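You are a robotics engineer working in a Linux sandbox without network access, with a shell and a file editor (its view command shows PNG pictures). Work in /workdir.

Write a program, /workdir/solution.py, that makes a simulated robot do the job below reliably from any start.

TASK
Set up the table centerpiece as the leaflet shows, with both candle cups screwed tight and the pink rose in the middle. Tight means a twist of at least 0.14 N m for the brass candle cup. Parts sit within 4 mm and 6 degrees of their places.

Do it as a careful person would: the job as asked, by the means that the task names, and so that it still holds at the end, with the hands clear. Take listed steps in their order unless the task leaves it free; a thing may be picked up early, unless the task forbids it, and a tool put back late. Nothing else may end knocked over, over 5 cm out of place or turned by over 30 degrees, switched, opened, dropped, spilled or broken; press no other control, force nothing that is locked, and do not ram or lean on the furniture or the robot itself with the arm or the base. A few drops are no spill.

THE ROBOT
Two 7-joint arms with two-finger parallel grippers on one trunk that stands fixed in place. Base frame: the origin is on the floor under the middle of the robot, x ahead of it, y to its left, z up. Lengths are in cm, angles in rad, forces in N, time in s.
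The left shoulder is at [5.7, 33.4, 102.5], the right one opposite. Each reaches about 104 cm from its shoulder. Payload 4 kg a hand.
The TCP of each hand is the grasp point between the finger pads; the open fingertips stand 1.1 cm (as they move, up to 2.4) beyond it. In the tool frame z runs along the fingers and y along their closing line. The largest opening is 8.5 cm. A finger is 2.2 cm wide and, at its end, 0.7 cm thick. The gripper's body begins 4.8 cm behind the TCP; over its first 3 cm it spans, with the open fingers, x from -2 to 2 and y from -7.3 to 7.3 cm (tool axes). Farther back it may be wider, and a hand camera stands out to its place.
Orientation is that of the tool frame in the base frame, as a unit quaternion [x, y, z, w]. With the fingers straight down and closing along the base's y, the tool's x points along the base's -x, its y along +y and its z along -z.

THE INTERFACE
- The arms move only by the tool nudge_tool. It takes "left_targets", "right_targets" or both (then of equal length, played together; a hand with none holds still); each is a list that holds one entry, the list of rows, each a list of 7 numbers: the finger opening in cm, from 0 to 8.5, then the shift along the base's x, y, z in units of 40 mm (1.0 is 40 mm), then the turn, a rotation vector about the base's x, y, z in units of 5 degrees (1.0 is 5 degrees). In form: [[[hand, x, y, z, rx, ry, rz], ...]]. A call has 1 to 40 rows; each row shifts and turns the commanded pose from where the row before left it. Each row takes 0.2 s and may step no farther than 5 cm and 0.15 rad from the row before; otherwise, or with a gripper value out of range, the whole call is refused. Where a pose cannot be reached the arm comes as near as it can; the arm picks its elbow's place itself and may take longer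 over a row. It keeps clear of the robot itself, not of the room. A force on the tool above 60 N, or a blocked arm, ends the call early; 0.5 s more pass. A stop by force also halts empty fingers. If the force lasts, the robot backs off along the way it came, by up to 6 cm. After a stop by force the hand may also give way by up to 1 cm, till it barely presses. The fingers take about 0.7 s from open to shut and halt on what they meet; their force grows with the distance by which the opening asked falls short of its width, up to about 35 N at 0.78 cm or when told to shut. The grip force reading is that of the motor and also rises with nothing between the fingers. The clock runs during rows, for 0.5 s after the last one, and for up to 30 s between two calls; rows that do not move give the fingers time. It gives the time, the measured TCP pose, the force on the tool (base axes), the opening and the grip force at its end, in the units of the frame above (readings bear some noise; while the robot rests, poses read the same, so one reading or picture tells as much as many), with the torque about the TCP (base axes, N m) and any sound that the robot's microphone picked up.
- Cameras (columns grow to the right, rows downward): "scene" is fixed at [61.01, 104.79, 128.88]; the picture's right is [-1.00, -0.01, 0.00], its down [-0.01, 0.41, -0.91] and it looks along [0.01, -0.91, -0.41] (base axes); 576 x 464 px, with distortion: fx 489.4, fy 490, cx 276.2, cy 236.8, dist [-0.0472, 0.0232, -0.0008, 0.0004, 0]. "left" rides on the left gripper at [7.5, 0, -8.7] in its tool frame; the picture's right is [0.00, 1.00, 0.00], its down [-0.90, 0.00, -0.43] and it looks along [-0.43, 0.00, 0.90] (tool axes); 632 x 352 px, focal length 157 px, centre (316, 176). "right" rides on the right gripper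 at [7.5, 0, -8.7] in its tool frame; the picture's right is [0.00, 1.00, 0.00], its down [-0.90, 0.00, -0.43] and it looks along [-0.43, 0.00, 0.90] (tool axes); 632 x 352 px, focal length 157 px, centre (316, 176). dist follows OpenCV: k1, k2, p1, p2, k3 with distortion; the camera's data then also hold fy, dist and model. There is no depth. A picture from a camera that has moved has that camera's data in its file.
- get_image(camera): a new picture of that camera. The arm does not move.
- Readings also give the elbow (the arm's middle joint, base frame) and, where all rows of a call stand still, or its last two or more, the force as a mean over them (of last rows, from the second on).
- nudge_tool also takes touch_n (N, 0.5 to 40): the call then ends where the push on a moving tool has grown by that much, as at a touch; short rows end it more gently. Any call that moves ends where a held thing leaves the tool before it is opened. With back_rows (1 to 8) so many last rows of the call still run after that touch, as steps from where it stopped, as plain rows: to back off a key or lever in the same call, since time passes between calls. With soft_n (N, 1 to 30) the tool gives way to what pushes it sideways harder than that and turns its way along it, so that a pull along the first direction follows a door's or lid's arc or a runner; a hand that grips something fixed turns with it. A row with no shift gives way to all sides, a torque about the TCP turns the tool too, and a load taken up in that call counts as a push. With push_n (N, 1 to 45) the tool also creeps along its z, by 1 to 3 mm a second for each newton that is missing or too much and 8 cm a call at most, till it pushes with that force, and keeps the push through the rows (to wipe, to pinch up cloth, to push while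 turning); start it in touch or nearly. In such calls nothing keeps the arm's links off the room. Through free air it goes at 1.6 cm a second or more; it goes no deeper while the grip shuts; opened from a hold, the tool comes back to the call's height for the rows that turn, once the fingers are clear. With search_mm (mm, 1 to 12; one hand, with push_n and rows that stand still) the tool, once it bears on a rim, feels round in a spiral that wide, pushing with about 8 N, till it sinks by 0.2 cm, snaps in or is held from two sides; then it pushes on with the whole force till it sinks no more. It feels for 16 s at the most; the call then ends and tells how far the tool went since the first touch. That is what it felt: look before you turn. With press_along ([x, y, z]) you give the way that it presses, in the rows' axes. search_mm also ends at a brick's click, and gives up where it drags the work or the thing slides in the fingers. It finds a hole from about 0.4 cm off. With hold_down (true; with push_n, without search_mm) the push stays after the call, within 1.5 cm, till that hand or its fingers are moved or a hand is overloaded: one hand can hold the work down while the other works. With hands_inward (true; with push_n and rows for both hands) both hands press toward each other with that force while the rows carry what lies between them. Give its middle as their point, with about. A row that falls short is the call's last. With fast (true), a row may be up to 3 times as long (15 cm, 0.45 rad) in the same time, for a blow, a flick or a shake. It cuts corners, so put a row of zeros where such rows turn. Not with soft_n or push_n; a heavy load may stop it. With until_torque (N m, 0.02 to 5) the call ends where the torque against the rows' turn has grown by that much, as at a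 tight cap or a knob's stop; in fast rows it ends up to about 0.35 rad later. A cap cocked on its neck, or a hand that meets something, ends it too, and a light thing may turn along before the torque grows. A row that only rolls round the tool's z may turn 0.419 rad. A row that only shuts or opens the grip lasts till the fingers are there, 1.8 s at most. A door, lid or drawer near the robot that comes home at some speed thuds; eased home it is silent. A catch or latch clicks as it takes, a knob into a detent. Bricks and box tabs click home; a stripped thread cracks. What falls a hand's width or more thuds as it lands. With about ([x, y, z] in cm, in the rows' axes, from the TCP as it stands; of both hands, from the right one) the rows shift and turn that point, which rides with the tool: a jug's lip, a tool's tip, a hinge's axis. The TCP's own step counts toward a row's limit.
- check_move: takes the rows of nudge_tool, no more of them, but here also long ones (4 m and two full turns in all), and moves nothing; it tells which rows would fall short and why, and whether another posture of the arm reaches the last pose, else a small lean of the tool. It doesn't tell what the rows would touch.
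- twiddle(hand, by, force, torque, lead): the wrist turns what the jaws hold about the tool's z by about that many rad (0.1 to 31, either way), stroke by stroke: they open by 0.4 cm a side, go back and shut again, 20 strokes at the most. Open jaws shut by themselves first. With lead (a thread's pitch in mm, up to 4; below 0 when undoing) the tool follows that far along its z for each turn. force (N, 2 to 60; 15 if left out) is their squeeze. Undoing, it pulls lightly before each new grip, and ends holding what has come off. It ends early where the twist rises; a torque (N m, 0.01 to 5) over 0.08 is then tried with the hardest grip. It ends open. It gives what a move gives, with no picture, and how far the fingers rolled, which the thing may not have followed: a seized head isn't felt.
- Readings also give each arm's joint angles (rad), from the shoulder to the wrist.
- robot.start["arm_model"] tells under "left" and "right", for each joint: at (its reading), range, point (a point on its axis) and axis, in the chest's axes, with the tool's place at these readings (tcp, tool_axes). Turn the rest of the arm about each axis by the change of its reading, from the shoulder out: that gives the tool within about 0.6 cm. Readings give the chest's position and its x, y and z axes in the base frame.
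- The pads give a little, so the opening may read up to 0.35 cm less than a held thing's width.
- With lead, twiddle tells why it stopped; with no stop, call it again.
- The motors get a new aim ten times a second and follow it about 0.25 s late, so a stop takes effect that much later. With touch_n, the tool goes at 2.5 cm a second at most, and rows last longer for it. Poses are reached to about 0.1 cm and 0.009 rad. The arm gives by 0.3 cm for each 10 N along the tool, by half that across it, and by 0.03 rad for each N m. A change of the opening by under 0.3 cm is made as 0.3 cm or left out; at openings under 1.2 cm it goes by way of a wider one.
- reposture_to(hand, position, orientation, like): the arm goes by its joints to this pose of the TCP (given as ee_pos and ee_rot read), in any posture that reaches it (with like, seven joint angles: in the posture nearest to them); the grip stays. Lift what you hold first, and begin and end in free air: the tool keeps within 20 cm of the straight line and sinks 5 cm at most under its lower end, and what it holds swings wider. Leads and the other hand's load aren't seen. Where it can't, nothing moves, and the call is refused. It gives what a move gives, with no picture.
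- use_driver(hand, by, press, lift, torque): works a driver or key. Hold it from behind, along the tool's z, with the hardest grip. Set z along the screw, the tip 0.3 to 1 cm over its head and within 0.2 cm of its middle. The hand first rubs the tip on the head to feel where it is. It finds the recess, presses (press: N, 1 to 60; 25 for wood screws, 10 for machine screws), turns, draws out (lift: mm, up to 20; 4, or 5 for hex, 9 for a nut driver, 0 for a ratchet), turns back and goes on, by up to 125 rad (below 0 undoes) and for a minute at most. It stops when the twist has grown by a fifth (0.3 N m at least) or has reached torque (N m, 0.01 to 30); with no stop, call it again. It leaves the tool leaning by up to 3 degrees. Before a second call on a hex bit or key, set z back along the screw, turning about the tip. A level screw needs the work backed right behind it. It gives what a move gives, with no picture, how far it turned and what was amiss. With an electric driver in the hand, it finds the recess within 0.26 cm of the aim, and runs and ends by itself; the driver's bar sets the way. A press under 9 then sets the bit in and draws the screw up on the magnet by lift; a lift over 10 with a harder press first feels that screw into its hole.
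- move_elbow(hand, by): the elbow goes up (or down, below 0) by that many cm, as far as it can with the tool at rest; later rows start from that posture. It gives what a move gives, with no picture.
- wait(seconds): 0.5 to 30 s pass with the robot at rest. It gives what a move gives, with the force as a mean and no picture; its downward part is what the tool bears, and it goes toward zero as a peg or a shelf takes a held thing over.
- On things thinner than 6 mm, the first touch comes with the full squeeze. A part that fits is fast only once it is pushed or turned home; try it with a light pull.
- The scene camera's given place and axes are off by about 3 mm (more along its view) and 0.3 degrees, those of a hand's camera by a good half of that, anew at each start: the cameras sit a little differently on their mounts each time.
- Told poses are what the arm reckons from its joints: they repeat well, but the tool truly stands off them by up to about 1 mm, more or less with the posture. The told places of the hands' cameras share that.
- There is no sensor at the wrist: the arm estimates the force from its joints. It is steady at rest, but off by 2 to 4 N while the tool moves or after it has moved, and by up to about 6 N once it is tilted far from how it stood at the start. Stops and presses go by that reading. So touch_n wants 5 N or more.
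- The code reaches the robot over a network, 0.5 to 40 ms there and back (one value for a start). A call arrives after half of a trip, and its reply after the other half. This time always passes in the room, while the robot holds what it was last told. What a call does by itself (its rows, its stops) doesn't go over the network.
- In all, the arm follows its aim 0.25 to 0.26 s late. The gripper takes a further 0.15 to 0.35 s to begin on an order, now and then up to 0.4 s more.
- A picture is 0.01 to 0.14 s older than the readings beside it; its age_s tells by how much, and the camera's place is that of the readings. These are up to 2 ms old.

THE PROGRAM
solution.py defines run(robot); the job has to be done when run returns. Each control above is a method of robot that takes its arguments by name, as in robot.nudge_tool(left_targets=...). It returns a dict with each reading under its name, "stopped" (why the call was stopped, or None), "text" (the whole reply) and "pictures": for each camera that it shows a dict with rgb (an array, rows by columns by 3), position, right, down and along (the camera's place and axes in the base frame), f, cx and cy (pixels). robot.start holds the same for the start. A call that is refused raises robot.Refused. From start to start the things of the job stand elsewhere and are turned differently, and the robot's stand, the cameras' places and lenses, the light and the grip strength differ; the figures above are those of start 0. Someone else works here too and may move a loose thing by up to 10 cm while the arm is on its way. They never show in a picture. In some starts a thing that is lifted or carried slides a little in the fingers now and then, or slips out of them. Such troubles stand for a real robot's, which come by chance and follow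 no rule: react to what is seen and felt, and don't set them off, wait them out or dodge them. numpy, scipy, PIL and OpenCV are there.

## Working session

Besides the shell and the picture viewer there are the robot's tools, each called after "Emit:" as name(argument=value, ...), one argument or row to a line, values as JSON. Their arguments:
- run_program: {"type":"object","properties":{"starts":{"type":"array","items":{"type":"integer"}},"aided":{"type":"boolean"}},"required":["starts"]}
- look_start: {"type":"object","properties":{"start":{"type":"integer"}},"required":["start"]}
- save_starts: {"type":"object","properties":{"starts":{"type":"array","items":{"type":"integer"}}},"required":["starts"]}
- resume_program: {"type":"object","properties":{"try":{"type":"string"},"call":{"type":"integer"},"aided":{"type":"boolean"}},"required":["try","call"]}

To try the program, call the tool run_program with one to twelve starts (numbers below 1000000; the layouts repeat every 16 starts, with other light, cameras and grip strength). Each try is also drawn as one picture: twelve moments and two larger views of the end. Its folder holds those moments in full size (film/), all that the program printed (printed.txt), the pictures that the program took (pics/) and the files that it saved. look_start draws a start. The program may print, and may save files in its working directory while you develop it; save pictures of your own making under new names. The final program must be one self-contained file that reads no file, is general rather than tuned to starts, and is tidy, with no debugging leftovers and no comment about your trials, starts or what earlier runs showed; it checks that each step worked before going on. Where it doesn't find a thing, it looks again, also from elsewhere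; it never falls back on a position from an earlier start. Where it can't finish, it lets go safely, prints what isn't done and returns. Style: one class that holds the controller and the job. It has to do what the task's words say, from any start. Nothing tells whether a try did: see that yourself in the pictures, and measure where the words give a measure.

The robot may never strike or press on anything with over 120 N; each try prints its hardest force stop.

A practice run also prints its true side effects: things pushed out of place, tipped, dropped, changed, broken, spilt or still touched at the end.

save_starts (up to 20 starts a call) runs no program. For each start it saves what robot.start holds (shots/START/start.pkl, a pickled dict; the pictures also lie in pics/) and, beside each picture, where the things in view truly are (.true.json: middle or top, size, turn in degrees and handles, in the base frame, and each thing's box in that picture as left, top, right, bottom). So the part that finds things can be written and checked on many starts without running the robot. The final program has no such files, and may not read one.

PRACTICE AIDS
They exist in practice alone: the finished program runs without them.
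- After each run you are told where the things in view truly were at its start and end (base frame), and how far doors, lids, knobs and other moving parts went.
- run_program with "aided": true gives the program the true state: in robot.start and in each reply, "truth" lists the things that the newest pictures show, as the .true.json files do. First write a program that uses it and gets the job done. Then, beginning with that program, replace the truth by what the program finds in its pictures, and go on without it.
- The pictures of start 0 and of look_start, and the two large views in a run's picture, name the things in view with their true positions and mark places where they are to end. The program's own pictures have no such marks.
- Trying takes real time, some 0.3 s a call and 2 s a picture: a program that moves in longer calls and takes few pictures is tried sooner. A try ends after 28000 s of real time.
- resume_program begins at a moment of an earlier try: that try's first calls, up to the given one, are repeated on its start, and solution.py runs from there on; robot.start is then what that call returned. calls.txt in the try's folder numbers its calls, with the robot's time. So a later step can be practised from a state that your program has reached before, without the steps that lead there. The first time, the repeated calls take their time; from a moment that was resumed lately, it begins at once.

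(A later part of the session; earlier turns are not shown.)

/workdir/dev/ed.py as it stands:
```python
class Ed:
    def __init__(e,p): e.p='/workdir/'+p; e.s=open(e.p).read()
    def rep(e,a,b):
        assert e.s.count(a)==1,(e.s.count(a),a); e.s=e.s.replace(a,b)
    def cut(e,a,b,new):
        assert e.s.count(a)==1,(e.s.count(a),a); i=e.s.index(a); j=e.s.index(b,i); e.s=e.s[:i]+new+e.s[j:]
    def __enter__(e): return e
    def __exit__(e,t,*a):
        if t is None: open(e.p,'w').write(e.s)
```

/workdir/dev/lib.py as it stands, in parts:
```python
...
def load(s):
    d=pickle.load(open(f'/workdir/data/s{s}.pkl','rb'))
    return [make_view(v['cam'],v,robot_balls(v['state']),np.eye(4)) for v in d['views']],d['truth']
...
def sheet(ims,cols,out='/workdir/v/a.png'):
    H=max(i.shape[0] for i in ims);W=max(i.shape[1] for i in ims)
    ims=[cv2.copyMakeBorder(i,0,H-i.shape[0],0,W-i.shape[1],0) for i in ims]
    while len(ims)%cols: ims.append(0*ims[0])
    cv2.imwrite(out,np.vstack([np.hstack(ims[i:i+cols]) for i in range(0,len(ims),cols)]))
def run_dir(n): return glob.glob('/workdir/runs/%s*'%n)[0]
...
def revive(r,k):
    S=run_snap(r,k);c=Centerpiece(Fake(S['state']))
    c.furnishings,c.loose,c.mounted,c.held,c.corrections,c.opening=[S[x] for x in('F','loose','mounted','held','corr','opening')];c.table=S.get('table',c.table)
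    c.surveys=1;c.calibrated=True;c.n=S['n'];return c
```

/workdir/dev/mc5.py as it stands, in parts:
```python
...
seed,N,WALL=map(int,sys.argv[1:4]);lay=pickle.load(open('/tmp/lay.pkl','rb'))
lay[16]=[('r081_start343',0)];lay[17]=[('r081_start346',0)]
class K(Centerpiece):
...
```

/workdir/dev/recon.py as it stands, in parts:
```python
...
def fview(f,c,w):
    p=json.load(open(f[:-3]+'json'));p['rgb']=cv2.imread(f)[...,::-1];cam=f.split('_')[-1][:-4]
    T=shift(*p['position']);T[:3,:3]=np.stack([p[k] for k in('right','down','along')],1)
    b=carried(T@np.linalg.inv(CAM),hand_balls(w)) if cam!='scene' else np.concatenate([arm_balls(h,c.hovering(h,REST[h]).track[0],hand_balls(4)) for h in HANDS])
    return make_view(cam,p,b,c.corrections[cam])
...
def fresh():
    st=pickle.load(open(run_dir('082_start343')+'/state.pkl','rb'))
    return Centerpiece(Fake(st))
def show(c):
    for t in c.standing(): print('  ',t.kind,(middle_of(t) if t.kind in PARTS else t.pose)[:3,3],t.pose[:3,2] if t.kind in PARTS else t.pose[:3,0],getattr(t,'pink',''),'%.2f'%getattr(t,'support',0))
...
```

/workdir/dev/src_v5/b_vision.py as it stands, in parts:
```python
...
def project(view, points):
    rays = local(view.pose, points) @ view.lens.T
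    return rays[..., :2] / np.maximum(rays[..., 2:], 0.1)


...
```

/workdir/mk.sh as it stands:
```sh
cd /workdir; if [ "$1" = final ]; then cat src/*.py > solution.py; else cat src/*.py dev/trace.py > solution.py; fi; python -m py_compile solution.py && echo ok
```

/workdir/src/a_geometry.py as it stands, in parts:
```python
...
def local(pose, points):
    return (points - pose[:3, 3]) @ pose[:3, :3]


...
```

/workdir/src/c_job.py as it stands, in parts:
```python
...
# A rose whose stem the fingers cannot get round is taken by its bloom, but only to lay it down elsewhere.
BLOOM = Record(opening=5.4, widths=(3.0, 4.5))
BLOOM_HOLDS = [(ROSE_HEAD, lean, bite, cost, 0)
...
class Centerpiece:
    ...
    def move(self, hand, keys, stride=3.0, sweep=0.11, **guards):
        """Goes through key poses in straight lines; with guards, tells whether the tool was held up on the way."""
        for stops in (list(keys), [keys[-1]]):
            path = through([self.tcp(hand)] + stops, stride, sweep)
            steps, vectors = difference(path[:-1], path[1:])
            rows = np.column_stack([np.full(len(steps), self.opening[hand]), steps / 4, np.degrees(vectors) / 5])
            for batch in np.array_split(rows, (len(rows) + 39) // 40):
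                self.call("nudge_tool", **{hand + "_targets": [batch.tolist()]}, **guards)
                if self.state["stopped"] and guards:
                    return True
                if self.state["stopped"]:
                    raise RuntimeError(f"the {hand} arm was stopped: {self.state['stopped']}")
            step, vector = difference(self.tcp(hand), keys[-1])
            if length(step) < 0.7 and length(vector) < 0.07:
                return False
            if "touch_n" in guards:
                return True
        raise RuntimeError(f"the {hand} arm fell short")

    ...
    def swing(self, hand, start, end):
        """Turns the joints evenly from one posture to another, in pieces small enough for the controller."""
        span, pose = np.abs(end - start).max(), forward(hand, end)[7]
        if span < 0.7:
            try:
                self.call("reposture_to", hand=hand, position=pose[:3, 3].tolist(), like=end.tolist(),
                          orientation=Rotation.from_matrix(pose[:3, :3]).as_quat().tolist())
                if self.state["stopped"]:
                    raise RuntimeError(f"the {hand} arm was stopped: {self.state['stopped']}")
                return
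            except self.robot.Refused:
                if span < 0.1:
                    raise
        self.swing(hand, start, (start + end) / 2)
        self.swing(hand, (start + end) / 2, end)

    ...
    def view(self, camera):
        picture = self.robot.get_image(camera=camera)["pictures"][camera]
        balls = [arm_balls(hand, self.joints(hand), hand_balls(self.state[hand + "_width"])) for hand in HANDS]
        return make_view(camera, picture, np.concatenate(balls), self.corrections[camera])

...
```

```bash
cd /workdir && cut -c1-170 runs/086_start346/log.txt | awk '/< choose/{f=1} f' | grep -v " pic " | grep -v "^        " | grep -v " sits " | head -60; cd dev; cat > u10.py <<'EOF'
from recon import *
lay=pickle.load(open('/tmp/lay.pkl','rb'));print(lay[10]);c=revive(*lay[10][-1]);show(c)
EOF
python u10.py
```

```text
1477.2 #129  < choose right rose@[ 55.3  -17.49  75.24] t84.3 sup0.78 -> None h16.0 t70 c1.5 arc0 cpu5.2
1477.2 #129  > pick 
1497.0 #130   . r 2  [ 42.05 -30.04 107.02] w5.39 F [-1.5 -2.8 -2. ] T [ 0.26 -0.19  0.06]  
1500.1 #131   . r 12  [ 49.73 -24.77  89.78] w5.39 F [-0.7 -1.8  0.3] T [ 0.17 -0.02  0.03]  
1500.1 #131   > sight 
1500.1 #133   < sight rose@[ 55.37 -17.34  75.24] t84.3 sup0.82 cpu0.2
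1501.6 #134   . r 4  [ 49.72 -24.5   82.76] w5.39 F [-0.2 -2.6 -0.6] T [0.27 0.03 0.08]  
1501.6 #134   > sight 
1501.6 #136   < sight rose@[ 55.34 -17.39  75.25] t84.3 sup0.73 cpu0.2
1502.7 #137   . r 2  [ 49.89 -24.24  81.46] w5.39 F [ 0.8 -2.7 -0.4] T [0.2  0.06 0.24]  
1505.2 #138   . r 10 {'touch_n': 9} [ 49.98 -22.65  77.14] w5.39 F [-0.8 -3.1 -0.6] T [ 0.31 -0.04  0.06]  
1507.2 #139   . r 2  [ 49.95 -22.75  77.26] w3.04 F [-1.5 -2.7  1.3] T [ 0.28 -0.2  -0.02]  
1508.9 #140   . r 6  [ 49.95 -22.67  81.22] w3.04 F [-1.3 -1.5 -2.2] T [ 0.2  -0.18  0.01]  
1510.2 #141   . r 4  [ 50.04 -22.78  86.03] w3.04 F [-1.7 -2.3 -2.2] T [ 0.33 -0.15 -0.08]  
1510.2 #141  > route_for_held 
1510.2 #141  < route_for_held None c0.4 arc0 cpu0.0
1510.2 #141  > put_aside 
1516.4 #142   . r 28  [50.8  17.91 85.49] w3.04 F [-0.6 -3.8 -1.3] T [ 0.43 -0.22  0.11]  
1519.4 #143   . r 7 {'touch_n': 8} [50.71 18.   79.37] w3.04 F [-0.7 -0.9  0.3] T [-0.03 -0.06  0.04]  
1522.1 #144   . r 11 {'touch_n': 5} [50.69 18.01 77.35] w3.04 F [-0.6 -2.  -0.4] T [ 0.22 -0.09  0.04]  
1522.1 #144   > let_go 
1523.4 #145    . r 2  [50.69 17.99 77.4 ] w5.39 F [-0.6 -1.2 -1.5] T [ 0.07 -0.16  0.04]  
1525.3 #146    . r 6  [49.63 16.89 83.19] w5.39 F [-0.1 -1.7 -1.2] T [ 0.25 -0.02  0.06]  
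1526.2 #147    . r 2  [49.69 16.95 88.23] w5.39 F [-0.6 -1.7 -1.9] T [ 0.13 -0.12 -0.03]  
1526.2 #147  > survey 
1530.5 #148   . r 19  [ 42.   -20.8  101.96] w5.39 F [-1.1 -2.1 -1.5] T [ 0.13 -0.25  0.26]  
1533.7 #151   . r 8  [ 56.19 -22.74 104.97] w5.39 F [-1.5 -2.1 -1.8] T [ 0.13 -0.22  0.11]  
1537.3 #154   . r 10  [ 54.01  -4.68 109.96] w5.39 F [-0.5 -2.8  0. ] T [ 0.11 -0.2   0.24]  
1539.4 #157   . r 1  [ 54.11  -4.93 110.07] w5.39 F [-0.7 -1.9 -0.5] T [ 0.06 -0.14  0.2 ]  
1542.0 #158   . r reposture_to  [ 46.3   -2.92 106.49] w5.39 F [ 0.1 -3.  -1.7] T [ 0.21 -0.02  0.19]  
1544.7 #159   . r reposture_to  [ 40.01  -2.71 104.95] w5.39 F [ 1.5 -2.1 -1.3] T [0.14 0.19 0.16]  
1545.4 #160   . r 1  [ 40.12  -2.69 105.07] w5.39 F [ 0.8 -2.4 -2. ] T [ 0.26 -0.06  0.08]  
1549.4 #163   . r 11  [ 38.   -24.61 104.96] w5.39 F [-0.9 -1.6 -0.8] T [ 0.1  -0.12  0.07]  
1551.9 #166   . r 5  [ 42.06 -30.1  107.05] w5.39 F [-0.1 -2.9 -1.5] T [ 0.28 -0.04  0.1 ]  
1554.0 #167   . l 7  [ 46.06  37.23 110.04] w2.99 F [0.3 1.1 0.2] T [-0.22  0.03 -0.24]  
1558.2 #170   . l 13  [39.   19.22 99.  ] w2.99 F [0.2 1.  0.2] T [-0.21 -0.05  0.04]  
1562.2 #173   . l 8  [ 54.14  25.29 101.99] w2.99 F [ 0.8  0.4 -0.9] T [-0.4  -0.12 -0.08]  
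1566.5 #176   . l 10  [ 64.04   7.3  105.03] w2.99 F [0.4 0.8 1. ] T [-0.26 -0.04 -0.01]  
1570.2 #179   . l 10  [ 76.11  21.33 101.96] w2.99 F [-0.7  1.9  1. ] T [-0.47 -0.04  0.01]  
1574.5 #182   . l 10  [ 84.    37.21 110.04] w2.99 F [-1.4  0.8 -0.7] T [-0.2  -0.24  0.04]  
1578.0 #185   . l 9  [ 74.1   47.31 102.04] w2.99 F [-0.5  2.4 -0.2] T [-0.52 -0.14 -0.17]  
1581.2 #188   . l 8  [60.01 47.27 99.04] w2.99 F [-0.8  1.  -2.2] T [-0.43 -0.35  0.04]  
1585.4 #191   . l 13  [ 42.01  50.02 106.98] w2.99 F [-0.1  1.2  0.2] T [-0.17 -0.2  -0.02]  
1585.4 #192  < survey True
1585.4 #192  > choose rose
1585.4 #192  < choose left rose@[55.91 23.51 75.2 ] t84.0 sup0.93 -> 0.0 h12.0 t84 c3.3 arc0 cpu2.1
1585.4 #192  > pick 
1601.8 #193   . l 2  [ 42.04  50.02 106.97] w1.47 F [0.  1.2 0.2] T [-0.15 -0.17 -0.05]  
1608.3 #194   . l 30  [53.72 21.17 90.06] w1.47 F [1.8 0.7 0.6] T [-0.11  0.14 -0.06]  
1608.3 #194   > sight 
1608.3 #196   < sight rose@[55.89 23.41 75.2 ] t84.0 sup0.97 cpu0.2
1609.8 #197   . l 4  [53.75 21.18 83.12] w1.47 F [2.  0.8 1.4] T [-0.17  0.1  -0.07]  
1609.8 #197   > sight 
1609.8 #199   < sight rose@[55.87 23.46 75.2 ] t83.9 sup0.95 cpu0.2
1610.9 #200   . l 2  [53.54 21.21 81.56] w1.47 F [ 1.9 -0.1  1.5] T [0.03 0.02 0.  ]  
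1613.2 #201   . l 9 {'touch_n': 9} [53.66 21.19 77.08] w1.47 F [1.2 0.4 1.5] T [ 0.06 -0.07 -0.02]  
1614.7 #202   . l 2  [53.65 21.21 77.06] w0.40 F [ 1.7 -0.1  2.1] T [ 0.16 -0.01 -0.08]  
1616.6 #203   . l 6  [53.7  21.25 81.07] w0.40 F [1.6 1.  0. ] T [ 0.02  0.11 -0.13]  
1618.0 #204   . l 4  [53.67 21.19 86.09] w0.40 F [-0.3  0.5  1.1] T [-0.05 -0.22 -0.1 ]  
1618.0 #204  > route_for_held 
[('036_start26', 48), ('049_start106', 51), ('060_start202', 51), ('067_start218', 48), ('070_start314', 51)]
   base [64.31 11.98 73.99] [ 0.71  0.71 -0.  ]  0.93
   rack [83.08 32.14 73.98] [ 0.71 -0.71  0.  ]  0.95
   rack [44.14 -6.72 74.01] [ 0.71 -0.71 -0.  ]  0.85
   leaflet [84. -8. 74.] [-0.71 -0.71  0.  ]  0.00
   cup [64.4  39.52 76.03] [-0.  0.  1.] False 0.88
   cup [40.04 12.96 76.03] [-0.  0.  1.] False 0.83
   tube [83.7  12.41 78.52] [-0. -0.  1.] False 0.78
   tube [74.28 49.4  78.51] [-0. -0.  1.] False 0.86
   tube [96.86 30.93 78.48] [-0.  0.  1.] False 0.79
   candle [90.5  24.72 83.7 ] [0. 0. 1.] False 0.98
   candle [ 51.56 -14.17  83.7 ] [-0.  0.  1.] False 0.96
   rose [61.08 -7.71 75.1 ] [-0.19 -0.98  0.1 ] True 0.87
   rose [47.55 -1.25 83.84] [ 0. -0. -1.] False 0.83
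   rose [27.87 -0.95 74.56] [0.65 0.74 0.17] False 0.62
```

```bash
cd /workdir && PYTHONPATH=dev python - <<'EOF'
from ed import Ed
with Ed('src/c_job.py') as e:
    e.rep('BLOOM = Record(opening=5.4, widths=(3.0, 4.5))','BLOOM = Record(opening=5.4, widths=(2.2, 4.3))')
EOF
cd dev; cat > u6.py <<'EOF'
from recon import *
d=run_dir('081_start346')+'/pics/';ims=[]
c=fresh()
for n in ('310_left','319_left','321_right','324_left','326_right','330_right','337_right','344_right','379_right','430_left','432_right','437_right','444_right','452_right','450_left'):
    f=d+n+'.png';v=fview(f,c,2);p=json.load(open(f[:-3]+'json'))
    ctr=np.array([97,31,80.]) if n=='310_left' else np.array([64.5,12.1,82.]);q=project(v,ctr[None])[0];r=10*157/local(v.pose,ctr[None])[0,2];k=170/r
    im=cv2.warpAffine(cv2.imread(f),np.array([[k,0,170-k*q[0]],[0,k,170-k*q[1]]]),(340,340),flags=cv2.INTER_CUBIC);cv2.putText(im,n,(5,20),0,.6,(0,0,255),2);ims.append(im);print(n,p['position'],p['along'])
sheet(ims,5)
EOF
python u6.py; awk '{print $1,$2,$4}' ../runs/081_start346/calls.txt | sed -n '290,365p' | sed 's/nudge_tool/n/;s/get_image/I/;s/reposture_to/R/' | tr '\n' ';'
```

```text
310_left [82.31, 12.69, 98.36] [0.079, -0.0199, -0.9967]
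319_left [66.08, 11.65, 103.26] [0.0726, -0.0206, -0.9972]
321_right [62.89, -3.51, 108.04] [0.0363, 0.3333, -0.9421]
324_left [65.99, 11.65, 97.73] [0.0799, -0.0207, -0.9966]
326_right [62.88, -3.49, 108.05] [0.0363, 0.3325, -0.9424]
330_right [62.89, -3.48, 108.05] [0.0361, 0.3325, -0.9424]
337_right [62.89, -3.49, 108.05] [0.0363, 0.3325, -0.9424]
344_right [62.88, -3.49, 108.05] [0.0363, 0.3325, -0.9424]
379_right [62.88, -3.48, 108.05] [0.0364, 0.3325, -0.9424]
430_left [60.66, 6.7, 102.93] [0.1117, -0.0615, -0.9918]
432_right [53.28, -12.39, 112.88] [0.1029, 0.3128, -0.9442]
437_right [53.28, -12.37, 112.93] [0.1035, 0.3117, -0.9445]
444_right [53.28, -12.37, 112.93] [0.1035, 0.3117, -0.9445]
452_right [53.29, -12.37, 112.93] [0.1034, 0.3117, -0.9445]
450_left [60.52, 6.75, 97.69] [0.1247, -0.0632, -0.9902]
290 540.9 I;291 542.0 n;292 542.1 I;293 542.1 I;294 542.2 I;295 543.9 n;296 545.6 n;297 547.1 n;298 548.0 n;299 548.0 I;300 548.0 I;301 548.1 I;302 549.4 n;303 551.0 n;304 552.5 n;305 553.5 n;306 553.5 I;307 553.6 I;308 553.6 I;309 554.9 n;310 556.6 n;311 557.9 n;312 558.8 n;313 558.8 I;314 558.8 I;315 558.9 I;316 560.2 n;317 562.2 n;318 563.5 n;319 564.6 n;320 564.6 I;321 564.6 I;322 564.7 I;323 566.0 n;324 568.0 n;325 569.3 n;326 570.4 n;327 570.4 I;328 570.5 I;329 570.5 I;330 571.8 n;331 573.7 n;332 575.2 n;333 576.2 n;334 576.3 I;335 576.3 I;336 576.3 I;337 577.7 n;338 579.8 n;339 581.1 n;340 582.0 n;341 582.0 I;342 582.0 I;343 582.1 I;344 583.6 n;345 585.2 n;346 586.6 n;347 587.9 n;348 593.2 n;349 597.0 n;350 598.0 wait;351 598.0 I;352 600.4 n;353 601.4 wait;354 601.4 I;355 603.8 n;356 604.8 wait;357 604.8 I;358 607.4 n;359 608.4 wait;360 608.4 I;361 611.6 n;362 612.6 wait;363 612.7 I;364 614.6 n;365 616.8 n;
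```

View /workdir/v/a.png

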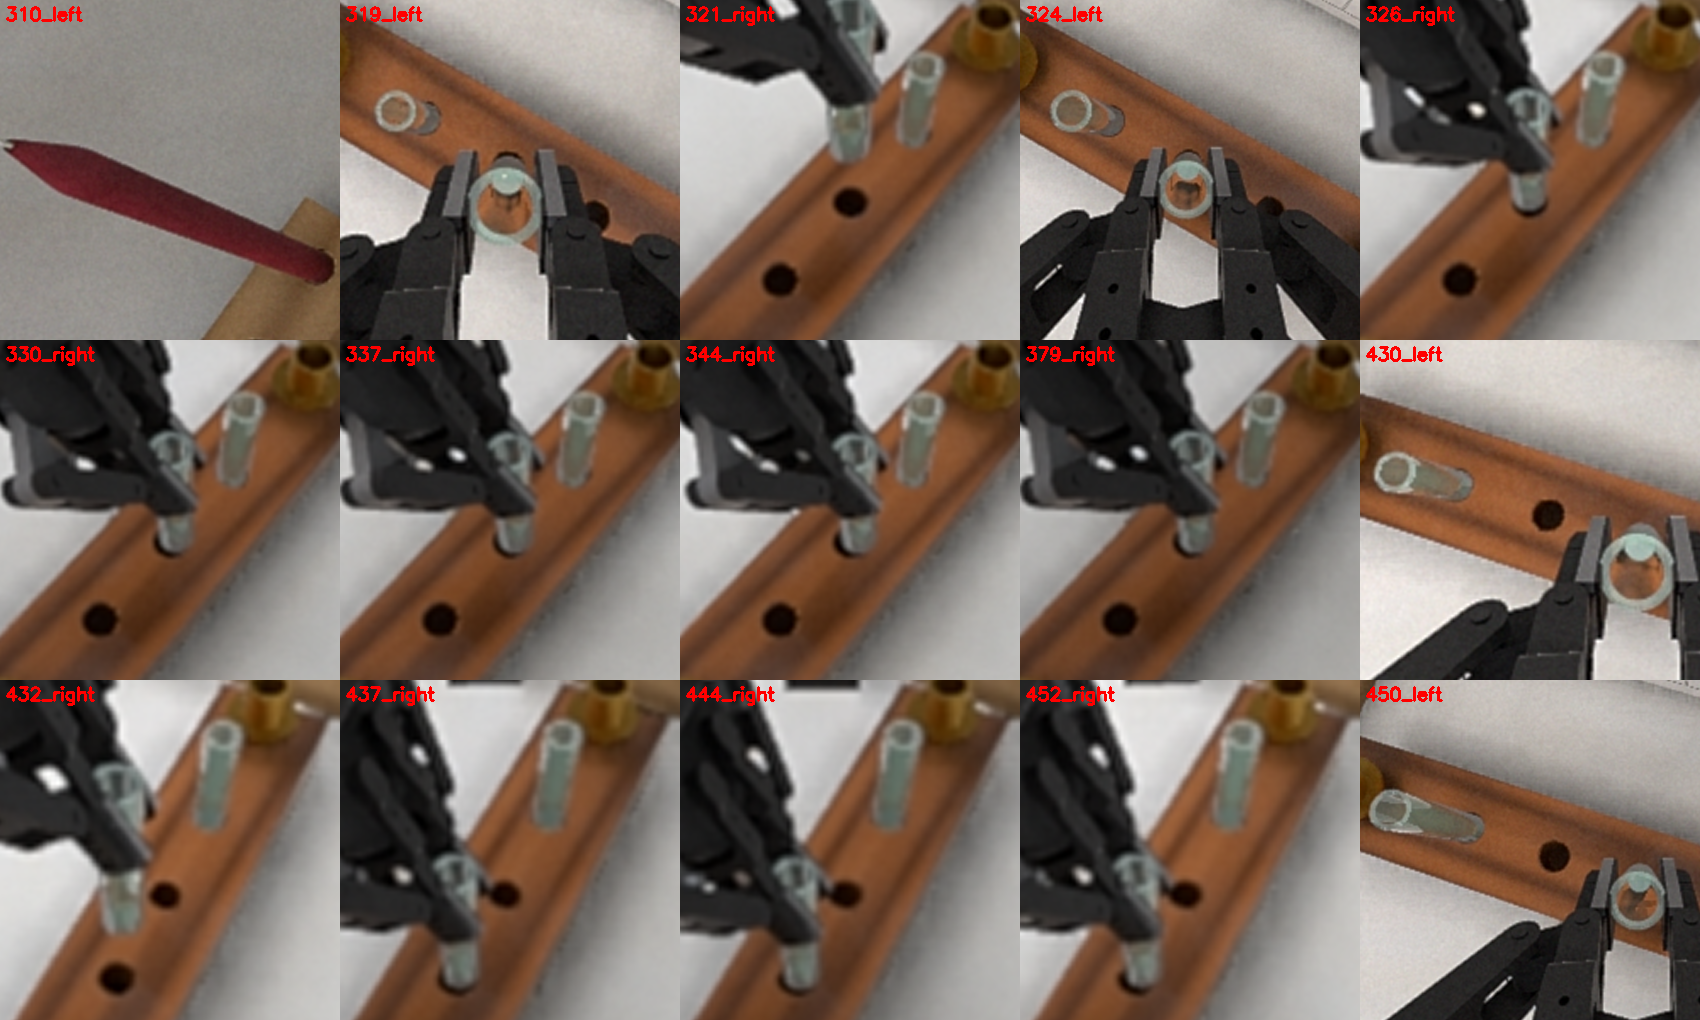

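```bash
cd /workdir && sh mk.sh final && cp solution.py dev/final_v6.py && awk 'length>120' solution.py; python -m pyflakes solution.py 2>/dev/null; diff dev/final_v5.py solution.py | grep -c '^[<>]'
```

```text
ok
91
```

Emit:
run_program(
  starts=[354,355,356,357,358,359,360,361,362,363,364,365],
)

```text
start 354: the program ran to its end; ended at 1004 s after 598 calls; force stops 0; side effects: none; picture: runs/087_start354/film.png
truly, at the start (base frame, cm): centerpiece base middle [65.4, 21.2, 76.2], turned -132.0 degrees; glass tube vase middle [94.8, 46.4, 78.4], turned -92.0 degrees; white silk rose middle [40.2, 21.2, 75.0], turned 55.0 degrees; glass tube vase middle [60.1, 42.7, 78.4], turned -85.0 degrees; pink silk rose middle [44.0, -2.0, 75.2], turned -129.0 degrees; glass tube vase middle [68.8, 47.4, 78.4], turned -121.0 degrees; white silk rose middle [60.5, 5.5, 77.1], turned 79.0 degrees; red taper candle middle [92.6, 32.0, 82.7], turned -139.0 degrees; red taper candle middle [55.2, -3.5, 82.7], turned -135.0 degrees; brass candle cup middle [79.0, 20.0, 75.8], turned 74.0 degrees; brass candle cup middle [65.2, 38.6, 75.8], turned -157.0 degrees; rose holder middle [47.7, 3.9, 75.8], turned -135.0 degrees
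truly, at the end (base frame, cm): centerpiece base middle [65.4, 21.2, 76.2], turned -132.0 degrees; glass tube vase middle [70.1, 26.4, 79.6], turned -93.0 degrees; white silk rose middle [70.5, 26.1, 84.6], turned 81.0 degrees; glass tube vase middle [65.5, 21.2, 79.6], turned -109.0 degrees; pink silk rose middle [65.8, 20.8, 84.6], turned 35.0 degrees; glass tube vase middle [60.7, 16.1, 79.6], turned -146.0 degrees; white silk rose middle [60.8, 15.5, 84.6], turned -26.0 degrees; red taper candle middle [55.0, 9.8, 86.6], turned -176.0 degrees; red taper candle middle [75.8, 32.7, 86.6], turned -76.0 degrees; brass candle cup middle [55.0, 9.8, 79.5], turned 73.0 degrees; brass candle cup middle [75.8, 32.7, 79.5], turned -179.0 degrees
The centerpiece is set up.

start 355: the program ran to its end; ended at 1205 s after 742 calls; force stops 0; side effects: none; picture: runs/087_start355/film.png
truly, at the start (base frame, cm): centerpiece base middle [65.7, 12.0, 76.2], turned -137.0 degrees; glass tube vase middle [72.6, 45.0, 78.4], turned 6.0 degrees; white silk rose middle [45.3, 4.2, 75.2], turned 13.0 degrees; glass tube vase middle [85.7, 41.0, 78.4], turned -75.0 degrees; pink silk rose middle [53.0, -20.9, 75.2], turned -117.0 degrees; glass tube vase middle [72.6, 33.8, 78.4], turned -113.0 degrees; white silk rose middle [64.5, -12.7, 75.2], turned 119.0 degrees; red taper candle middle [91.2, 22.3, 82.7], turned -135.0 degrees; red taper candle middle [51.6, -14.1, 82.7], turned -135.0 degrees; brass candle cup middle [77.8, 9.5, 75.8], turned 116.0 degrees; brass candle cup middle [48.3, 12.4, 75.8], turned -155.0 degrees; rose holder middle [44.2, -6.7, 75.8], turned -135.0 degrees
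truly, at the end (base frame, cm): centerpiece base middle [65.7, 11.9, 76.2], turned -137.0 degrees; glass tube vase middle [65.7, 11.9, 79.6], turned -21.0 degrees; white silk rose middle [61.1, 7.1, 84.6], turned -122.0 degrees; glass tube vase middle [70.8, 16.7, 79.6], turned -91.0 degrees; pink silk rose middle [65.6, 12.4, 84.6], turned 154.0 degrees; glass tube vase middle [60.6, 7.1, 79.6], turned -140.0 degrees; white silk rose middle [71.0, 16.3, 84.6], turned -25.0 degrees; red taper candle middle [54.5, 1.3, 86.6], turned -163.0 degrees; red taper candle middle [77.0, 22.5, 86.6], turned -104.0 degrees; brass candle cup middle [77.0, 22.6, 79.5], turned -179.0 degrees; brass candle cup middle [54.5, 1.3, 79.5], turned -124.0 degrees; rose holder middle [44.2, -6.7, 75.8], turned -135.0 degrees
The centerpiece is set up.

start 356: the program ran to its end; ended at 1067 s after 647 calls; force stops 0; side effects: none; picture: runs/087_start356/film.png
truly, at the start (base frame, cm): centerpiece base middle [64.3, 26.2, 76.2], turned -135.0 degrees; glass tube vase middle [80.8, 21.1, 78.4], turned -82.0 degrees; white silk rose middle [32.7, 24.6, 75.2], turned 127.0 degrees; glass tube vase middle [53.7, 38.5, 78.4], turned -114.0 degrees; pink silk rose middle [59.9, 6.9, 75.2], turned -99.0 degrees; glass tube vase middle [69.2, 49.9, 78.4], turned -129.0 degrees; white silk rose middle [42.8, 7.0, 83.4], turned -60.0 degrees; red taper candle middle [90.8, 40.2, 82.7], turned -134.0 degrees; red taper candle middle [52.0, -3.7, 82.7], turned -140.0 degrees; brass candle cup middle [96.3, 53.0, 75.8], turned 80.0 degrees; brass candle cup middle [47.6, 26.9, 75.8], turned -161.0 degrees; rose holder middle [45.2, 4.3, 75.8], turned -140.0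 degrees
truly, at the end (base frame, cm): centerpiece base middle [64.3, 26.2, 76.2], turned -135.0 degrees; glass tube vase middle [69.2, 31.2, 79.6], turned -74.0 degrees; white silk rose middle [59.7, 20.9, 84.6], turned 3.0 degrees; glass tube vase middle [64.3, 26.2, 79.6], turned -129.0 degrees; pink silk rose middle [64.2, 25.7, 84.6], turned 69.0 degrees; glass tube vase middle [59.3, 21.3, 79.6], turned -158.0 degrees; white silk rose middle [69.7, 31.2, 84.6], turned -136.0 degrees; red taper candle middle [53.4, 15.3, 86.6], turned 172.0 degrees; red taper candle middle [75.2, 37.2, 86.6], turned -108.0 degrees; brass candle cup middle [75.2, 37.2, 79.5], turned 121.0 degrees; brass candle cup middle [53.4, 15.3, 79.5], turned -164.0 degrees
The centerpiece is set up.

start 357: the program ran to its end; ended at 960 s after 557 calls; force stops 0; side effects: none; picture: runs/087_start357/film.png
truly, at the start (base frame, cm): centerpiece base middle [62.0, 24.6, 76.2], turned -135.0 degrees; glass tube vase middle [92.2, 41.7, 78.4], turned -106.0 degrees; white silk rose middle [34.2, 19.0, 75.2], turned -77.0 degrees; glass tube vase middle [52.4, 35.6, 78.4], turned 150.0 degrees; pink silk rose middle [54.8, 0.1, 75.2], turned 168.0 degrees; glass tube vase middle [78.6, 23.0, 78.4], turned 62.0 degrees; white silk rose middle [37.4, 5.6, 83.4], turned -45.0 degrees; red taper candle middle [90.0, 32.3, 82.7], turned -136.0 degrees; red taper candle middle [49.0, -2.5, 82.7], turned -125.0 degrees; brass candle cup middle [69.7, 13.5, 75.8], turned -66.0 degrees; brass candle cup middle [45.3, 28.3, 75.8], turned -114.0 degrees; rose holder middle [40.4, 3.6, 75.8], turned -125.0 degrees
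truly, at the end (base frame, cm): centerpiece base middle [61.8, 24.5, 76.2], turned -135.0 degrees; glass tube vase middle [66.7, 29.5, 79.6], turned -157.0 degrees; white silk rose middle [66.9, 29.9, 84.6], turned 163.0 degrees; glass tube vase middle [61.8, 24.4, 79.6], turned 111.0 degrees; pink silk rose middle [62.1, 24.0, 84.6], turned 13.0 degrees; glass tube vase middle [56.9, 19.5, 79.6], turned 59.0 degrees; white silk rose middle [57.1, 19.0, 84.6], turned -10.0 degrees; red taper candle middle [50.8, 13.4, 86.6], turned 113.0 degrees; red taper candle middle [72.7, 35.5, 86.6], turned -163.0 degrees; brass candle cup middle [50.9, 13.5, 79.5], turned -69.0 degrees; brass candle cup middle [72.7, 35.5, 79.5], turned -82.0 degrees
The centerpiece is set up.

start 358: the program ran to its end; ended at 916 s after 553 calls; force stops 0; side effects: none; picture: runs/087_start358/film.png
truly, at the start (base frame, cm): centerpiece base middle [68.4, 9.8, 76.2], turned -136.0 degrees; glass tube vase middle [91.4, 11.4, 78.4], turned 20.0 degrees; white silk rose middle [36.1, 3.0, 75.1], turned 78.0 degrees; glass tube vase middle [70.4, 32.3, 78.4], turned -152.0 degrees; pink silk rose middle [67.6, -25.4, 75.2], turned 45.0 degrees; glass tube vase middle [60.2, 29.2, 78.4], turned -133.0 degrees; white silk rose middle [68.2, -3.7, 75.2], turned -39.0 degrees; red taper candle middle [91.4, 21.4, 82.7], turned -142.0 degrees; red taper candle middle [56.7, -18.8, 82.7], turned -134.0 degrees; brass candle cup middle [50.9, 12.9, 75.8], turned 121.0 degrees; brass candle cup middle [48.0, 4.5, 75.8], turned 14.0 degrees; rose holder middle [49.1, -11.5, 75.8], turned -134.0 degrees; vase holder middle [85.0, 29.7, 75.8], turned -142.0 degrees
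truly, at the end (base frame, cm): centerpiece base middle [68.4, 9.8, 76.2], turned -136.0 degrees; glass tube vase middle [73.4, 14.8, 79.6], turned 17.0 degrees; white silk rose middle [73.9, 15.0, 84.6], turned 83.0 degrees; glass tube vase middle [63.5, 4.9, 79.6], turned -179.0 degrees; pink silk rose middle [68.8, 10.2, 84.6], turned 34.0 degrees; glass tube vase middle [68.4, 9.9, 79.6], turned -149.0 degrees; white silk rose middle [63.9, 4.7, 84.6], turned 88.0 degrees; red taper candle middle [79.4, 20.7, 86.6], turned -149.0 degrees; red taper candle middle [57.4, -1.0, 86.6], turned -99.0 degrees; brass candle cup middle [79.5, 20.7, 79.5], turned 177.0 degrees; brass candle cup middle [57.4, -1.0, 79.5], turned 29.0 degrees; rose holder middle [49.1, -11.5, 75.8], turned -134.0 degrees
The centerpiece is set up.

start 359: the program ran to its end; ended at 1004 s after 602 calls; force stops 0; side effects: none; picture: runs/087_start359/film.png
truly, at the start (base frame, cm): centerpiece base middle [56.5, 23.8, 76.2], turned -119.0 degrees; glass tube vase middle [74.5, 19.1, 78.4], turned 128.0 degrees; white silk rose middle [28.7, 11.9, 83.4], turned -127.0 degrees; glass tube vase middle [77.9, 23.2, 78.4], turned 95.0 degrees; pink silk rose middle [65.3, 9.6, 75.2], turned -63.0 degrees; glass tube vase middle [91.6, 27.4, 78.4], turned 14.0 degrees; white silk rose middle [54.9, -9.3, 75.2], turned 23.0 degrees; red taper candle middle [84.9, 34.1, 82.7], turned -162.0 degrees; red taper candle middle [45.5, -0.8, 82.7], turned -127.0 degrees; brass candle cup middle [46.8, 33.7, 75.8], turned -51.0 degrees; brass candle cup middle [36.0, 25.8, 75.8], turned 49.0 degrees; rose holder middle [37.1, 5.6, 75.8], turned -127.0 degrees
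truly, at the end (base frame, cm): centerpiece base middle [56.5, 23.8, 76.2], turned -119.0 degrees; glass tube vase middle [53.1, 17.7, 79.6], turned 117.0 degrees; white silk rose middle [60.3, 30.1, 84.6], turned 139.0 degrees; glass tube vase middle [59.8, 29.9, 79.6], turned 72.0 degrees; pink silk rose middle [56.8, 23.4, 84.6], turned 29.0 degrees; glass tube vase middle [56.5, 23.8, 79.6], turned -46.0 degrees; white silk rose middle [53.2, 17.2, 84.6], turned 24.0 degrees; red taper candle middle [48.8, 10.2, 86.6], turned 103.0 degrees; red taper candle middle [64.0, 37.3, 86.6], turned -67.0 degrees; brass candle cup middle [64.0, 37.3, 79.5], turned -38.0 degrees; brass candle cup middle [48.9, 10.3, 79.5], turned 66.0 degrees
Setback: the cup is no longer where it was.
The centerpiece is set up.

start 360: the program ran to its end; ended at 978 s after 587 calls; force stops 0; side effects: none; picture: runs/087_start360/film.png
truly, at the start (base frame, cm): centerpiece base middle [63.0, 3.1, 76.2], turned -136.0 degrees; glass tube vase middle [82.2, 2.5, 78.4], turned -30.0 degrees; white silk rose middle [37.6, -6.5, 83.4], turned -142.0 degrees; glass tube vase middle [79.6, 7.9, 78.4], turned -167.0 degrees; pink silk rose middle [62.3, -14.4, 75.2], turned -51.0 degrees; glass tube vase middle [70.1, 21.1, 78.4], turned 161.0 degrees; white silk rose middle [41.9, -12.0, 83.4], turned -62.0 degrees; red taper candle middle [97.8, 17.6, 82.7], turned -123.0 degrees; red taper candle middle [50.7, -23.0, 82.7], turned -142.0 degrees; brass candle cup middle [43.1, 6.8, 75.8], turned 39.0 degrees; brass candle cup middle [62.4, 16.5, 75.8], turned -134.0 degrees; rose holder middle [44.2, -14.8, 75.8], turned -142.0 degrees
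truly, at the end (base frame, cm): centerpiece base middle [62.8, 2.8, 76.2], turned -136.0 degrees; glass tube vase middle [67.8, 7.7, 79.6], turned -8.0 degrees; white silk rose middle [68.0, 7.3, 84.6], turned -97.0 degrees; glass tube vase middle [62.8, 2.8, 79.6], turned -171.0 degrees; pink silk rose middle [63.3, 2.7, 84.6], turned 43.0 degrees; glass tube vase middle [57.8, -2.1, 79.6], turned 133.0 degrees; white silk rose middle [58.3, -2.3, 84.6], turned 17.0 degrees; red taper candle middle [51.6, -8.0, 86.6], turned 172.0 degrees; red taper candle middle [73.8, 13.7, 86.6], turned -61.0 degrees; brass candle cup middle [51.7, -8.0, 79.5], turned 46.0 degrees; brass candle cup middle [73.8, 13.7, 79.5], turned -90.0 degrees; rose holder middle [44.2, -14.8, 75.8], turned -142.0 degrees
Setback: the rose slipped out of the fingers.
The centerpiece is set up.

start 361: the program ran to its end; ended at 1042 s after 610 calls; force stops 0; side effects: none; picture: runs/087_start361/film.png
truly, at the start (base frame, cm): centerpiece base middle [71.4, 12.0, 76.2], turned -135.0 degrees; glass tube vase middle [65.3, 35.3, 78.4], turned 118.0 degrees; white silk rose middle [42.0, 0.0, 83.4], turned -132.0 degrees; glass tube vase middle [59.7, 23.5, 78.4], turned 79.0 degrees; pink silk rose middle [70.2, -3.1, 75.2], turned -21.0 degrees; glass tube vase middle [69.7, 37.0, 78.4], turned -55.0 degrees; white silk rose middle [63.1, -5.7, 77.1], turned 22.0 degrees; red taper candle middle [107.5, 20.2, 82.7], turned -125.0 degrees; red taper candle middle [57.7, -14.1, 82.7], turned -132.0 degrees; brass candle cup middle [71.0, 25.1, 75.8], turned 69.0 degrees; brass candle cup middle [52.3, 10.7, 75.8], turned 49.0 degrees; rose holder middle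 [49.9, -7.1, 75.8], turned -132.0 degrees
truly, at the end (base frame, cm): centerpiece base middle [71.4, 12.0, 76.2], turned -135.0 degrees; glass tube vase middle [71.4, 12.0, 79.6], turned 102.0 degrees; white silk rose middle [76.8, 17.0, 84.6], turned -14.0 degrees; glass tube vase middle [66.5, 7.0, 79.6], turned 64.0 degrees; pink silk rose middle [71.9, 12.0, 84.6], turned 102.0 degrees; glass tube vase middle [76.3, 16.9, 79.6], turned -82.0 degrees; white silk rose middle [67.0, 7.0, 84.6], turned -106.0 degrees; red taper candle middle [82.3, 23.0, 86.6], turned -128.0 degrees; red taper candle middle [60.4, 1.0, 86.6], turned -110.0 degrees; brass candle cup middle [60.5, 1.0, 79.5], turned 62.0 degrees; brass candle cup middle [82.3, 23.0, 79.5], turned 132.0 degrees; rose holder middle [49.9, -7.1, 75.8], turned -132.0 degrees
The centerpiece is set up.

start 362: the program ran to its end; ended at 1109 s after 675 calls; force stops 0; side effects: none; picture: runs/087_start362/film.png
truly, at the start (base frame, cm): centerpiece base middle [64.3, 12.0, 76.2], turned -135.0 degrees; glass tube vase middle [74.3, 49.4, 78.4], turned 178.0 degrees; white silk rose middle [29.5, 1.0, 74.8], turned 137.0 degrees; glass tube vase middle [83.7, 12.4, 78.4], turned -154.0 degrees; pink silk rose middle [60.9, -8.5, 75.2], turned -5.0 degrees; glass tube vase middle [96.9, 31.0, 78.4], turned 165.0 degrees; white silk rose middle [47.6, -1.2, 82.8], turned 103.0 degrees; red taper candle middle [90.5, 24.7, 82.7], turned -135.0 degrees; red taper candle middle [51.6, -14.1, 82.7], turned -135.0 degrees; brass candle cup middle [64.4, 39.5, 75.8], turned 135.0 degrees; brass candle cup middle [40.1, 12.9, 75.8], turned -159.0 degrees; rose holder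 middle [44.2, -6.7, 75.8], turned -135.0 degrees
truly, at the end (base frame, cm): centerpiece base middle [64.4, 12.1, 76.2], turned -135.0 degrees; glass tube vase middle [59.4, 7.1, 79.6], turned 140.0 degrees; white silk rose middle [69.8, 17.3, 84.6], turned 85.0 degrees; glass tube vase middle [64.4, 12.1, 79.6], turned -158.0 degrees; pink silk rose middle [64.7, 11.7, 84.6], turned 83.0 degrees; glass tube vase middle [69.3, 17.0, 79.6], turned 174.0 degrees; white silk rose middle [59.7, 6.7, 84.6], turned 111.0 degrees; red taper candle middle [53.5, 1.2, 86.6], turned 174.0 degrees; red taper candle middle [75.3, 23.1, 86.6], turned -90.0 degrees; brass candle cup middle [53.5, 1.1, 79.5], turned 48.0 degrees; brass candle cup middle [75.3, 23.1, 79.5], turned 114.0 degrees; rose holder middle [44.2, -6.7, 75.8], turned -135.0 degrees
The centerpiece is set up.

start 363: the program ran to its end; ended at 1061 s after 638 calls; force stops 0; side effects: none; picture: runs/087_start363/film.png
truly, at the start (base frame, cm): centerpiece base middle [65.6, 7.4, 76.2], turned -135.0 degrees; glass tube vase middle [72.4, 29.8, 78.4], turned -71.0 degrees; white silk rose middle [28.7, 8.5, 75.2], turned 133.0 degrees; glass tube vase middle [60.2, 32.9, 78.4], turned -22.0 degrees; pink silk rose middle [70.2, -1.3, 75.2], turned -54.0 degrees; glass tube vase middle [53.4, 29.3, 78.4], turned 117.0 degrees; white silk rose middle [42.8, -4.8, 83.4], turned -54.0 degrees; red taper candle middle [90.2, 21.9, 82.7], turned -135.0 degrees; red taper candle middle [52.7, -14.6, 82.7], turned -135.0 degrees; brass candle cup middle [94.2, 37.9, 75.8], turned -66.0 degrees; brass candle cup middle [46.9, 10.0, 75.8], turned 62.0 degrees; rose holder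 middle [45.2, -7.2, 75.8], turned -135.0 degrees
truly, at the end (base frame, cm): centerpiece base middle [65.6, 7.5, 76.2], turned -135.0 degrees; glass tube vase middle [65.6, 7.5, 79.6], turned -98.0 degrees; white silk rose middle [61.1, 2.4, 84.6], turned 47.0 degrees; glass tube vase middle [60.6, 2.5, 79.6], turned -49.0 degrees; pink silk rose middle [65.0, 7.4, 84.6], turned 84.0 degrees; glass tube vase middle [70.5, 12.5, 79.6], turned 96.0 degrees; white silk rose middle [70.9, 12.1, 84.6], turned -2.0 degrees; red taper candle middle [54.6, -3.4, 86.6], turned -174.0 degrees; red taper candle middle [76.5, 18.5, 86.6], turned -46.0 degrees; brass candle cup middle [76.6, 18.4, 79.5], turned -34.0 degrees; brass candle cup middle [54.6, -3.5, 79.5], turned 60.0 degrees; rose holder middle [45.3, -7.2, 75.8], turned -135.0 degrees
The centerpiece is set up.

start 364: the program ran to its end; ended at 919 s after 561 calls; force stops 0; side effects: none; picture: runs/087_start364/film.png
truly, at the start (base frame, cm): centerpiece base middle [64.3, 4.9, 76.2], turned -135.0 degrees; glass tube vase middle [86.1, 7.6, 78.4], turned -30.0 degrees; white silk rose middle [36.6, -6.3, 83.4], turned -135.0 degrees; glass tube vase middle [62.6, 22.8, 78.4], turned -35.0 degrees; pink silk rose middle [45.8, -26.5, 74.6], turned 78.0 degrees; glass tube vase middle [70.2, -1.2, 78.4], turned -152.0 degrees; white silk rose middle [41.6, -11.3, 83.4], turned -55.0 degrees; red taper candle middle [90.5, 17.7, 82.7], turned -135.0 degrees; red taper candle middle [51.6, -21.2, 82.7], turned -135.0 degrees; brass candle cup middle [47.4, 17.2, 75.8], turned -98.0 degrees; brass candle cup middle [43.6, 7.7, 75.8], turned 33.0 degrees; rose holder middle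 [44.2, -13.8, 75.8], turned -135.0 degrees
truly, at the end (base frame, cm): centerpiece base middle [64.3, 5.0, 76.2], turned -135.0 degrees; glass tube vase middle [69.2, 10.0, 79.6], turned -34.0 degrees; white silk rose middle [59.8, -0.3, 84.6], turned -78.0 degrees; glass tube vase middle [64.4, 5.0, 79.6], turned -50.0 degrees; pink silk rose middle [64.9, 5.0, 84.6], turned 87.0 degrees; glass tube vase middle [59.4, 0.1, 79.6], turned -143.0 degrees; white silk rose middle [69.3, 9.4, 84.6], turned 16.0 degrees; red taper candle middle [53.4, -6.0, 86.6], turned -174.0 degrees; red taper candle middle [75.3, 16.0, 86.6], turned -66.0 degrees; brass candle cup middle [53.4, -6.0, 79.5], turned -88.0 degrees; brass candle cup middle [75.3, 16.0, 79.5], turned 54.0 degrees; rose holder middle [44.2, -13.8, 75.8], turned -135.0 degrees
The centerpiece is set up.

start 365: the program ran to its end; ended at 1201 s after 725 calls; force stops 0; side effects: none; picture: runs/087_start365/film.png
truly, at the start (base frame, cm): centerpiece base middle [66.2, 10.1, 76.2], turned -132.0 degrees; glass tube vase middle [97.4, 23.2, 78.4], turned 130.0 degrees; white silk rose middle [32.4, 1.8, 75.1], turned 149.0 degrees; glass tube vase middle [73.9, 32.2, 78.4], turned -10.0 degrees; pink silk rose middle [52.6, -21.7, 74.9], turned 102.0 degrees; glass tube vase middle [74.5, 1.7, 78.4], turned -136.0 degrees; white silk rose middle [43.5, -3.8, 83.4], turned -55.0 degrees; red taper candle middle [91.5, 31.6, 82.7], turned -127.0 degrees; red taper candle middle [53.6, -13.6, 82.7], turned -134.0 degrees; brass candle cup middle [58.9, 22.0, 75.8], turned 3.0 degrees; brass candle cup middle [45.4, 15.7, 75.8], turned -70.0 degrees; rose holder middle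 [46.1, -6.3, 75.8], turned -134.0 degrees
truly, at the end (base frame, cm): centerpiece base middle [66.0, 10.0, 76.2], turned -132.0 degrees; glass tube vase middle [70.7, 15.1, 79.6], turned 118.0 degrees; white silk rose middle [71.2, 14.9, 84.6], turned 69.0 degrees; glass tube vase middle [61.4, 4.8, 79.6], turned -33.0 degrees; pink silk rose middle [66.1, 10.5, 84.6], turned -129.0 degrees; glass tube vase middle [66.1, 10.0, 79.6], turned -136.0 degrees; white silk rose middle [61.9, 4.6, 84.6], turned -179.0 degrees; red taper candle middle [55.6, -1.6, 86.6], turned 173.0 degrees; red taper candle middle [76.4, 21.5, 86.6], turned -62.0 degrees; brass candle cup middle [76.4, 21.5, 79.5], turned 63.0 degrees; brass candle cup middle [55.6, -1.5, 79.5], turned -69.0 degrees; rose holder middle [46.1, -6.3, 75.8], turned -134.0 degrees
The centerpiece is set up.
```

```bash
cd /workdir && cmp solution.py dev/final_v6.py && echo same && python3 -m py_compile solution.py && wc -l solution.py && grep -nE "open\(|pickle|imwrite|truth|\.save\(|start [0-9]|TODO|DEBUG" solution.py; grep -nE "^class |^def |^import |^from " solution.py; ls | head -50
```

```text
same
1801 solution.py
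5:import itertools
6:from contextlib import suppress
7:from copy import copy
8:from types import SimpleNamespace as Record
10:import cv2
11:import numpy as np
12:from scipy import ndimage
13:from scipy.spatial.transform import Rotation
22:def turn(axis, angle):
33:def shift(x=0.0, y=0.0, z=0.0):
40:def spin(vector):
47:def place(pose, points):
52:def local(pose, points):
56:def length(vectors):
60:def unit(vectors):
64:def wrap(angle):
68:def difference(start, end):
75:def between(start, end, stride=2.0, sweep=0.08):
85:def through(keys, stride=2.0, sweep=0.08):
92:def aim(azimuth, lean):
97:def along(foot, axis):
116:def forward(hand, joints):
126:def inverse(hand, pose, swivel, flip):
143:def follow(hand, joints, path):
160:def joint_room(joints):
165:def agility(joints):
172:def fingertip(opening):
177:def hand_balls(opening):
191:def carried(pose, balls):
197:def link_balls(frames):
204:def arm_balls(hand, joints, balls):
209:def wrist_offset(hand, pose):
213:def raised(hand, pose, level):
226:def block(pose, half):
230:def drum(pose, radius, low, high):
234:def distance(solid, points):
243:def clearance(balls, solids):
252:def arm_solids(hand, joints):
265:def pose_of(state, hand):
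271:def balance(rgb, usable):
284:def make_view(camera, picture, robot_balls, correction):
305:def pixel_rays(view):
311:def behind_robot(view, points):
318:def project(view, points):
323:def sample(image, pixels):
333:def ramp(value, low, high):
337:def likeness(colour, name):
350:def evidence(view, name):
376:def sight_depth(view, blocks):
388:def vote(views, name, blocks=(), room=ROOM):
407:def share_at(votes, points):
412:def best_places(votes, inside, outside, count):
432:def fill(votes, solid, margin, share=0.0):
441:def best_rod(votes, size, girth, lying):
474:def ring(radius, height, count=20):
479:def lathe(*profile):
483:def grid(xs, ys, zs):
519:def middle_of(part):
523:def turned_over(part):
528:def solids_of(thing):
537:def find_furnishings(views):
557:def find_table(views, boards):
567:def wall_behind(leaflet, table):
574:def seen_share(views, name, points):
585:def in_picture(view, pixels, margin=2):
589:def head_points(pose):
593:def hidden(view, points, solids):
602:def log_colours(view, points):
606:def end_contrast(views, pose, solids):
613:def bottom_up(views, pose):
624:def find_parts(views, kind, count, solids):
646:def contour(view, thing):
670:def edges(view, thing, solids, reach):
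700:def nudged(pose, change):
704:def refine(things, views, solids, slacks, reaches=(5, 3, 2, 2), mounts=None):
753:def refine_from(thing, starts, views, solids, slack):
795:def ways_of(holds, jaws):
806:def grasps(kind, cramped=False):
830:def part_balls(kind):
843:def tool_gaps(poses, balls, solids):
849:def look_pose(x, y, azimuth, lean, height=31.0):
867:class Centerpiece:
1800:def run(robot):
__pycache__
data
dev
mk.sh
pics
runs
shots
solution.py
src
start0
tr.py
v
```

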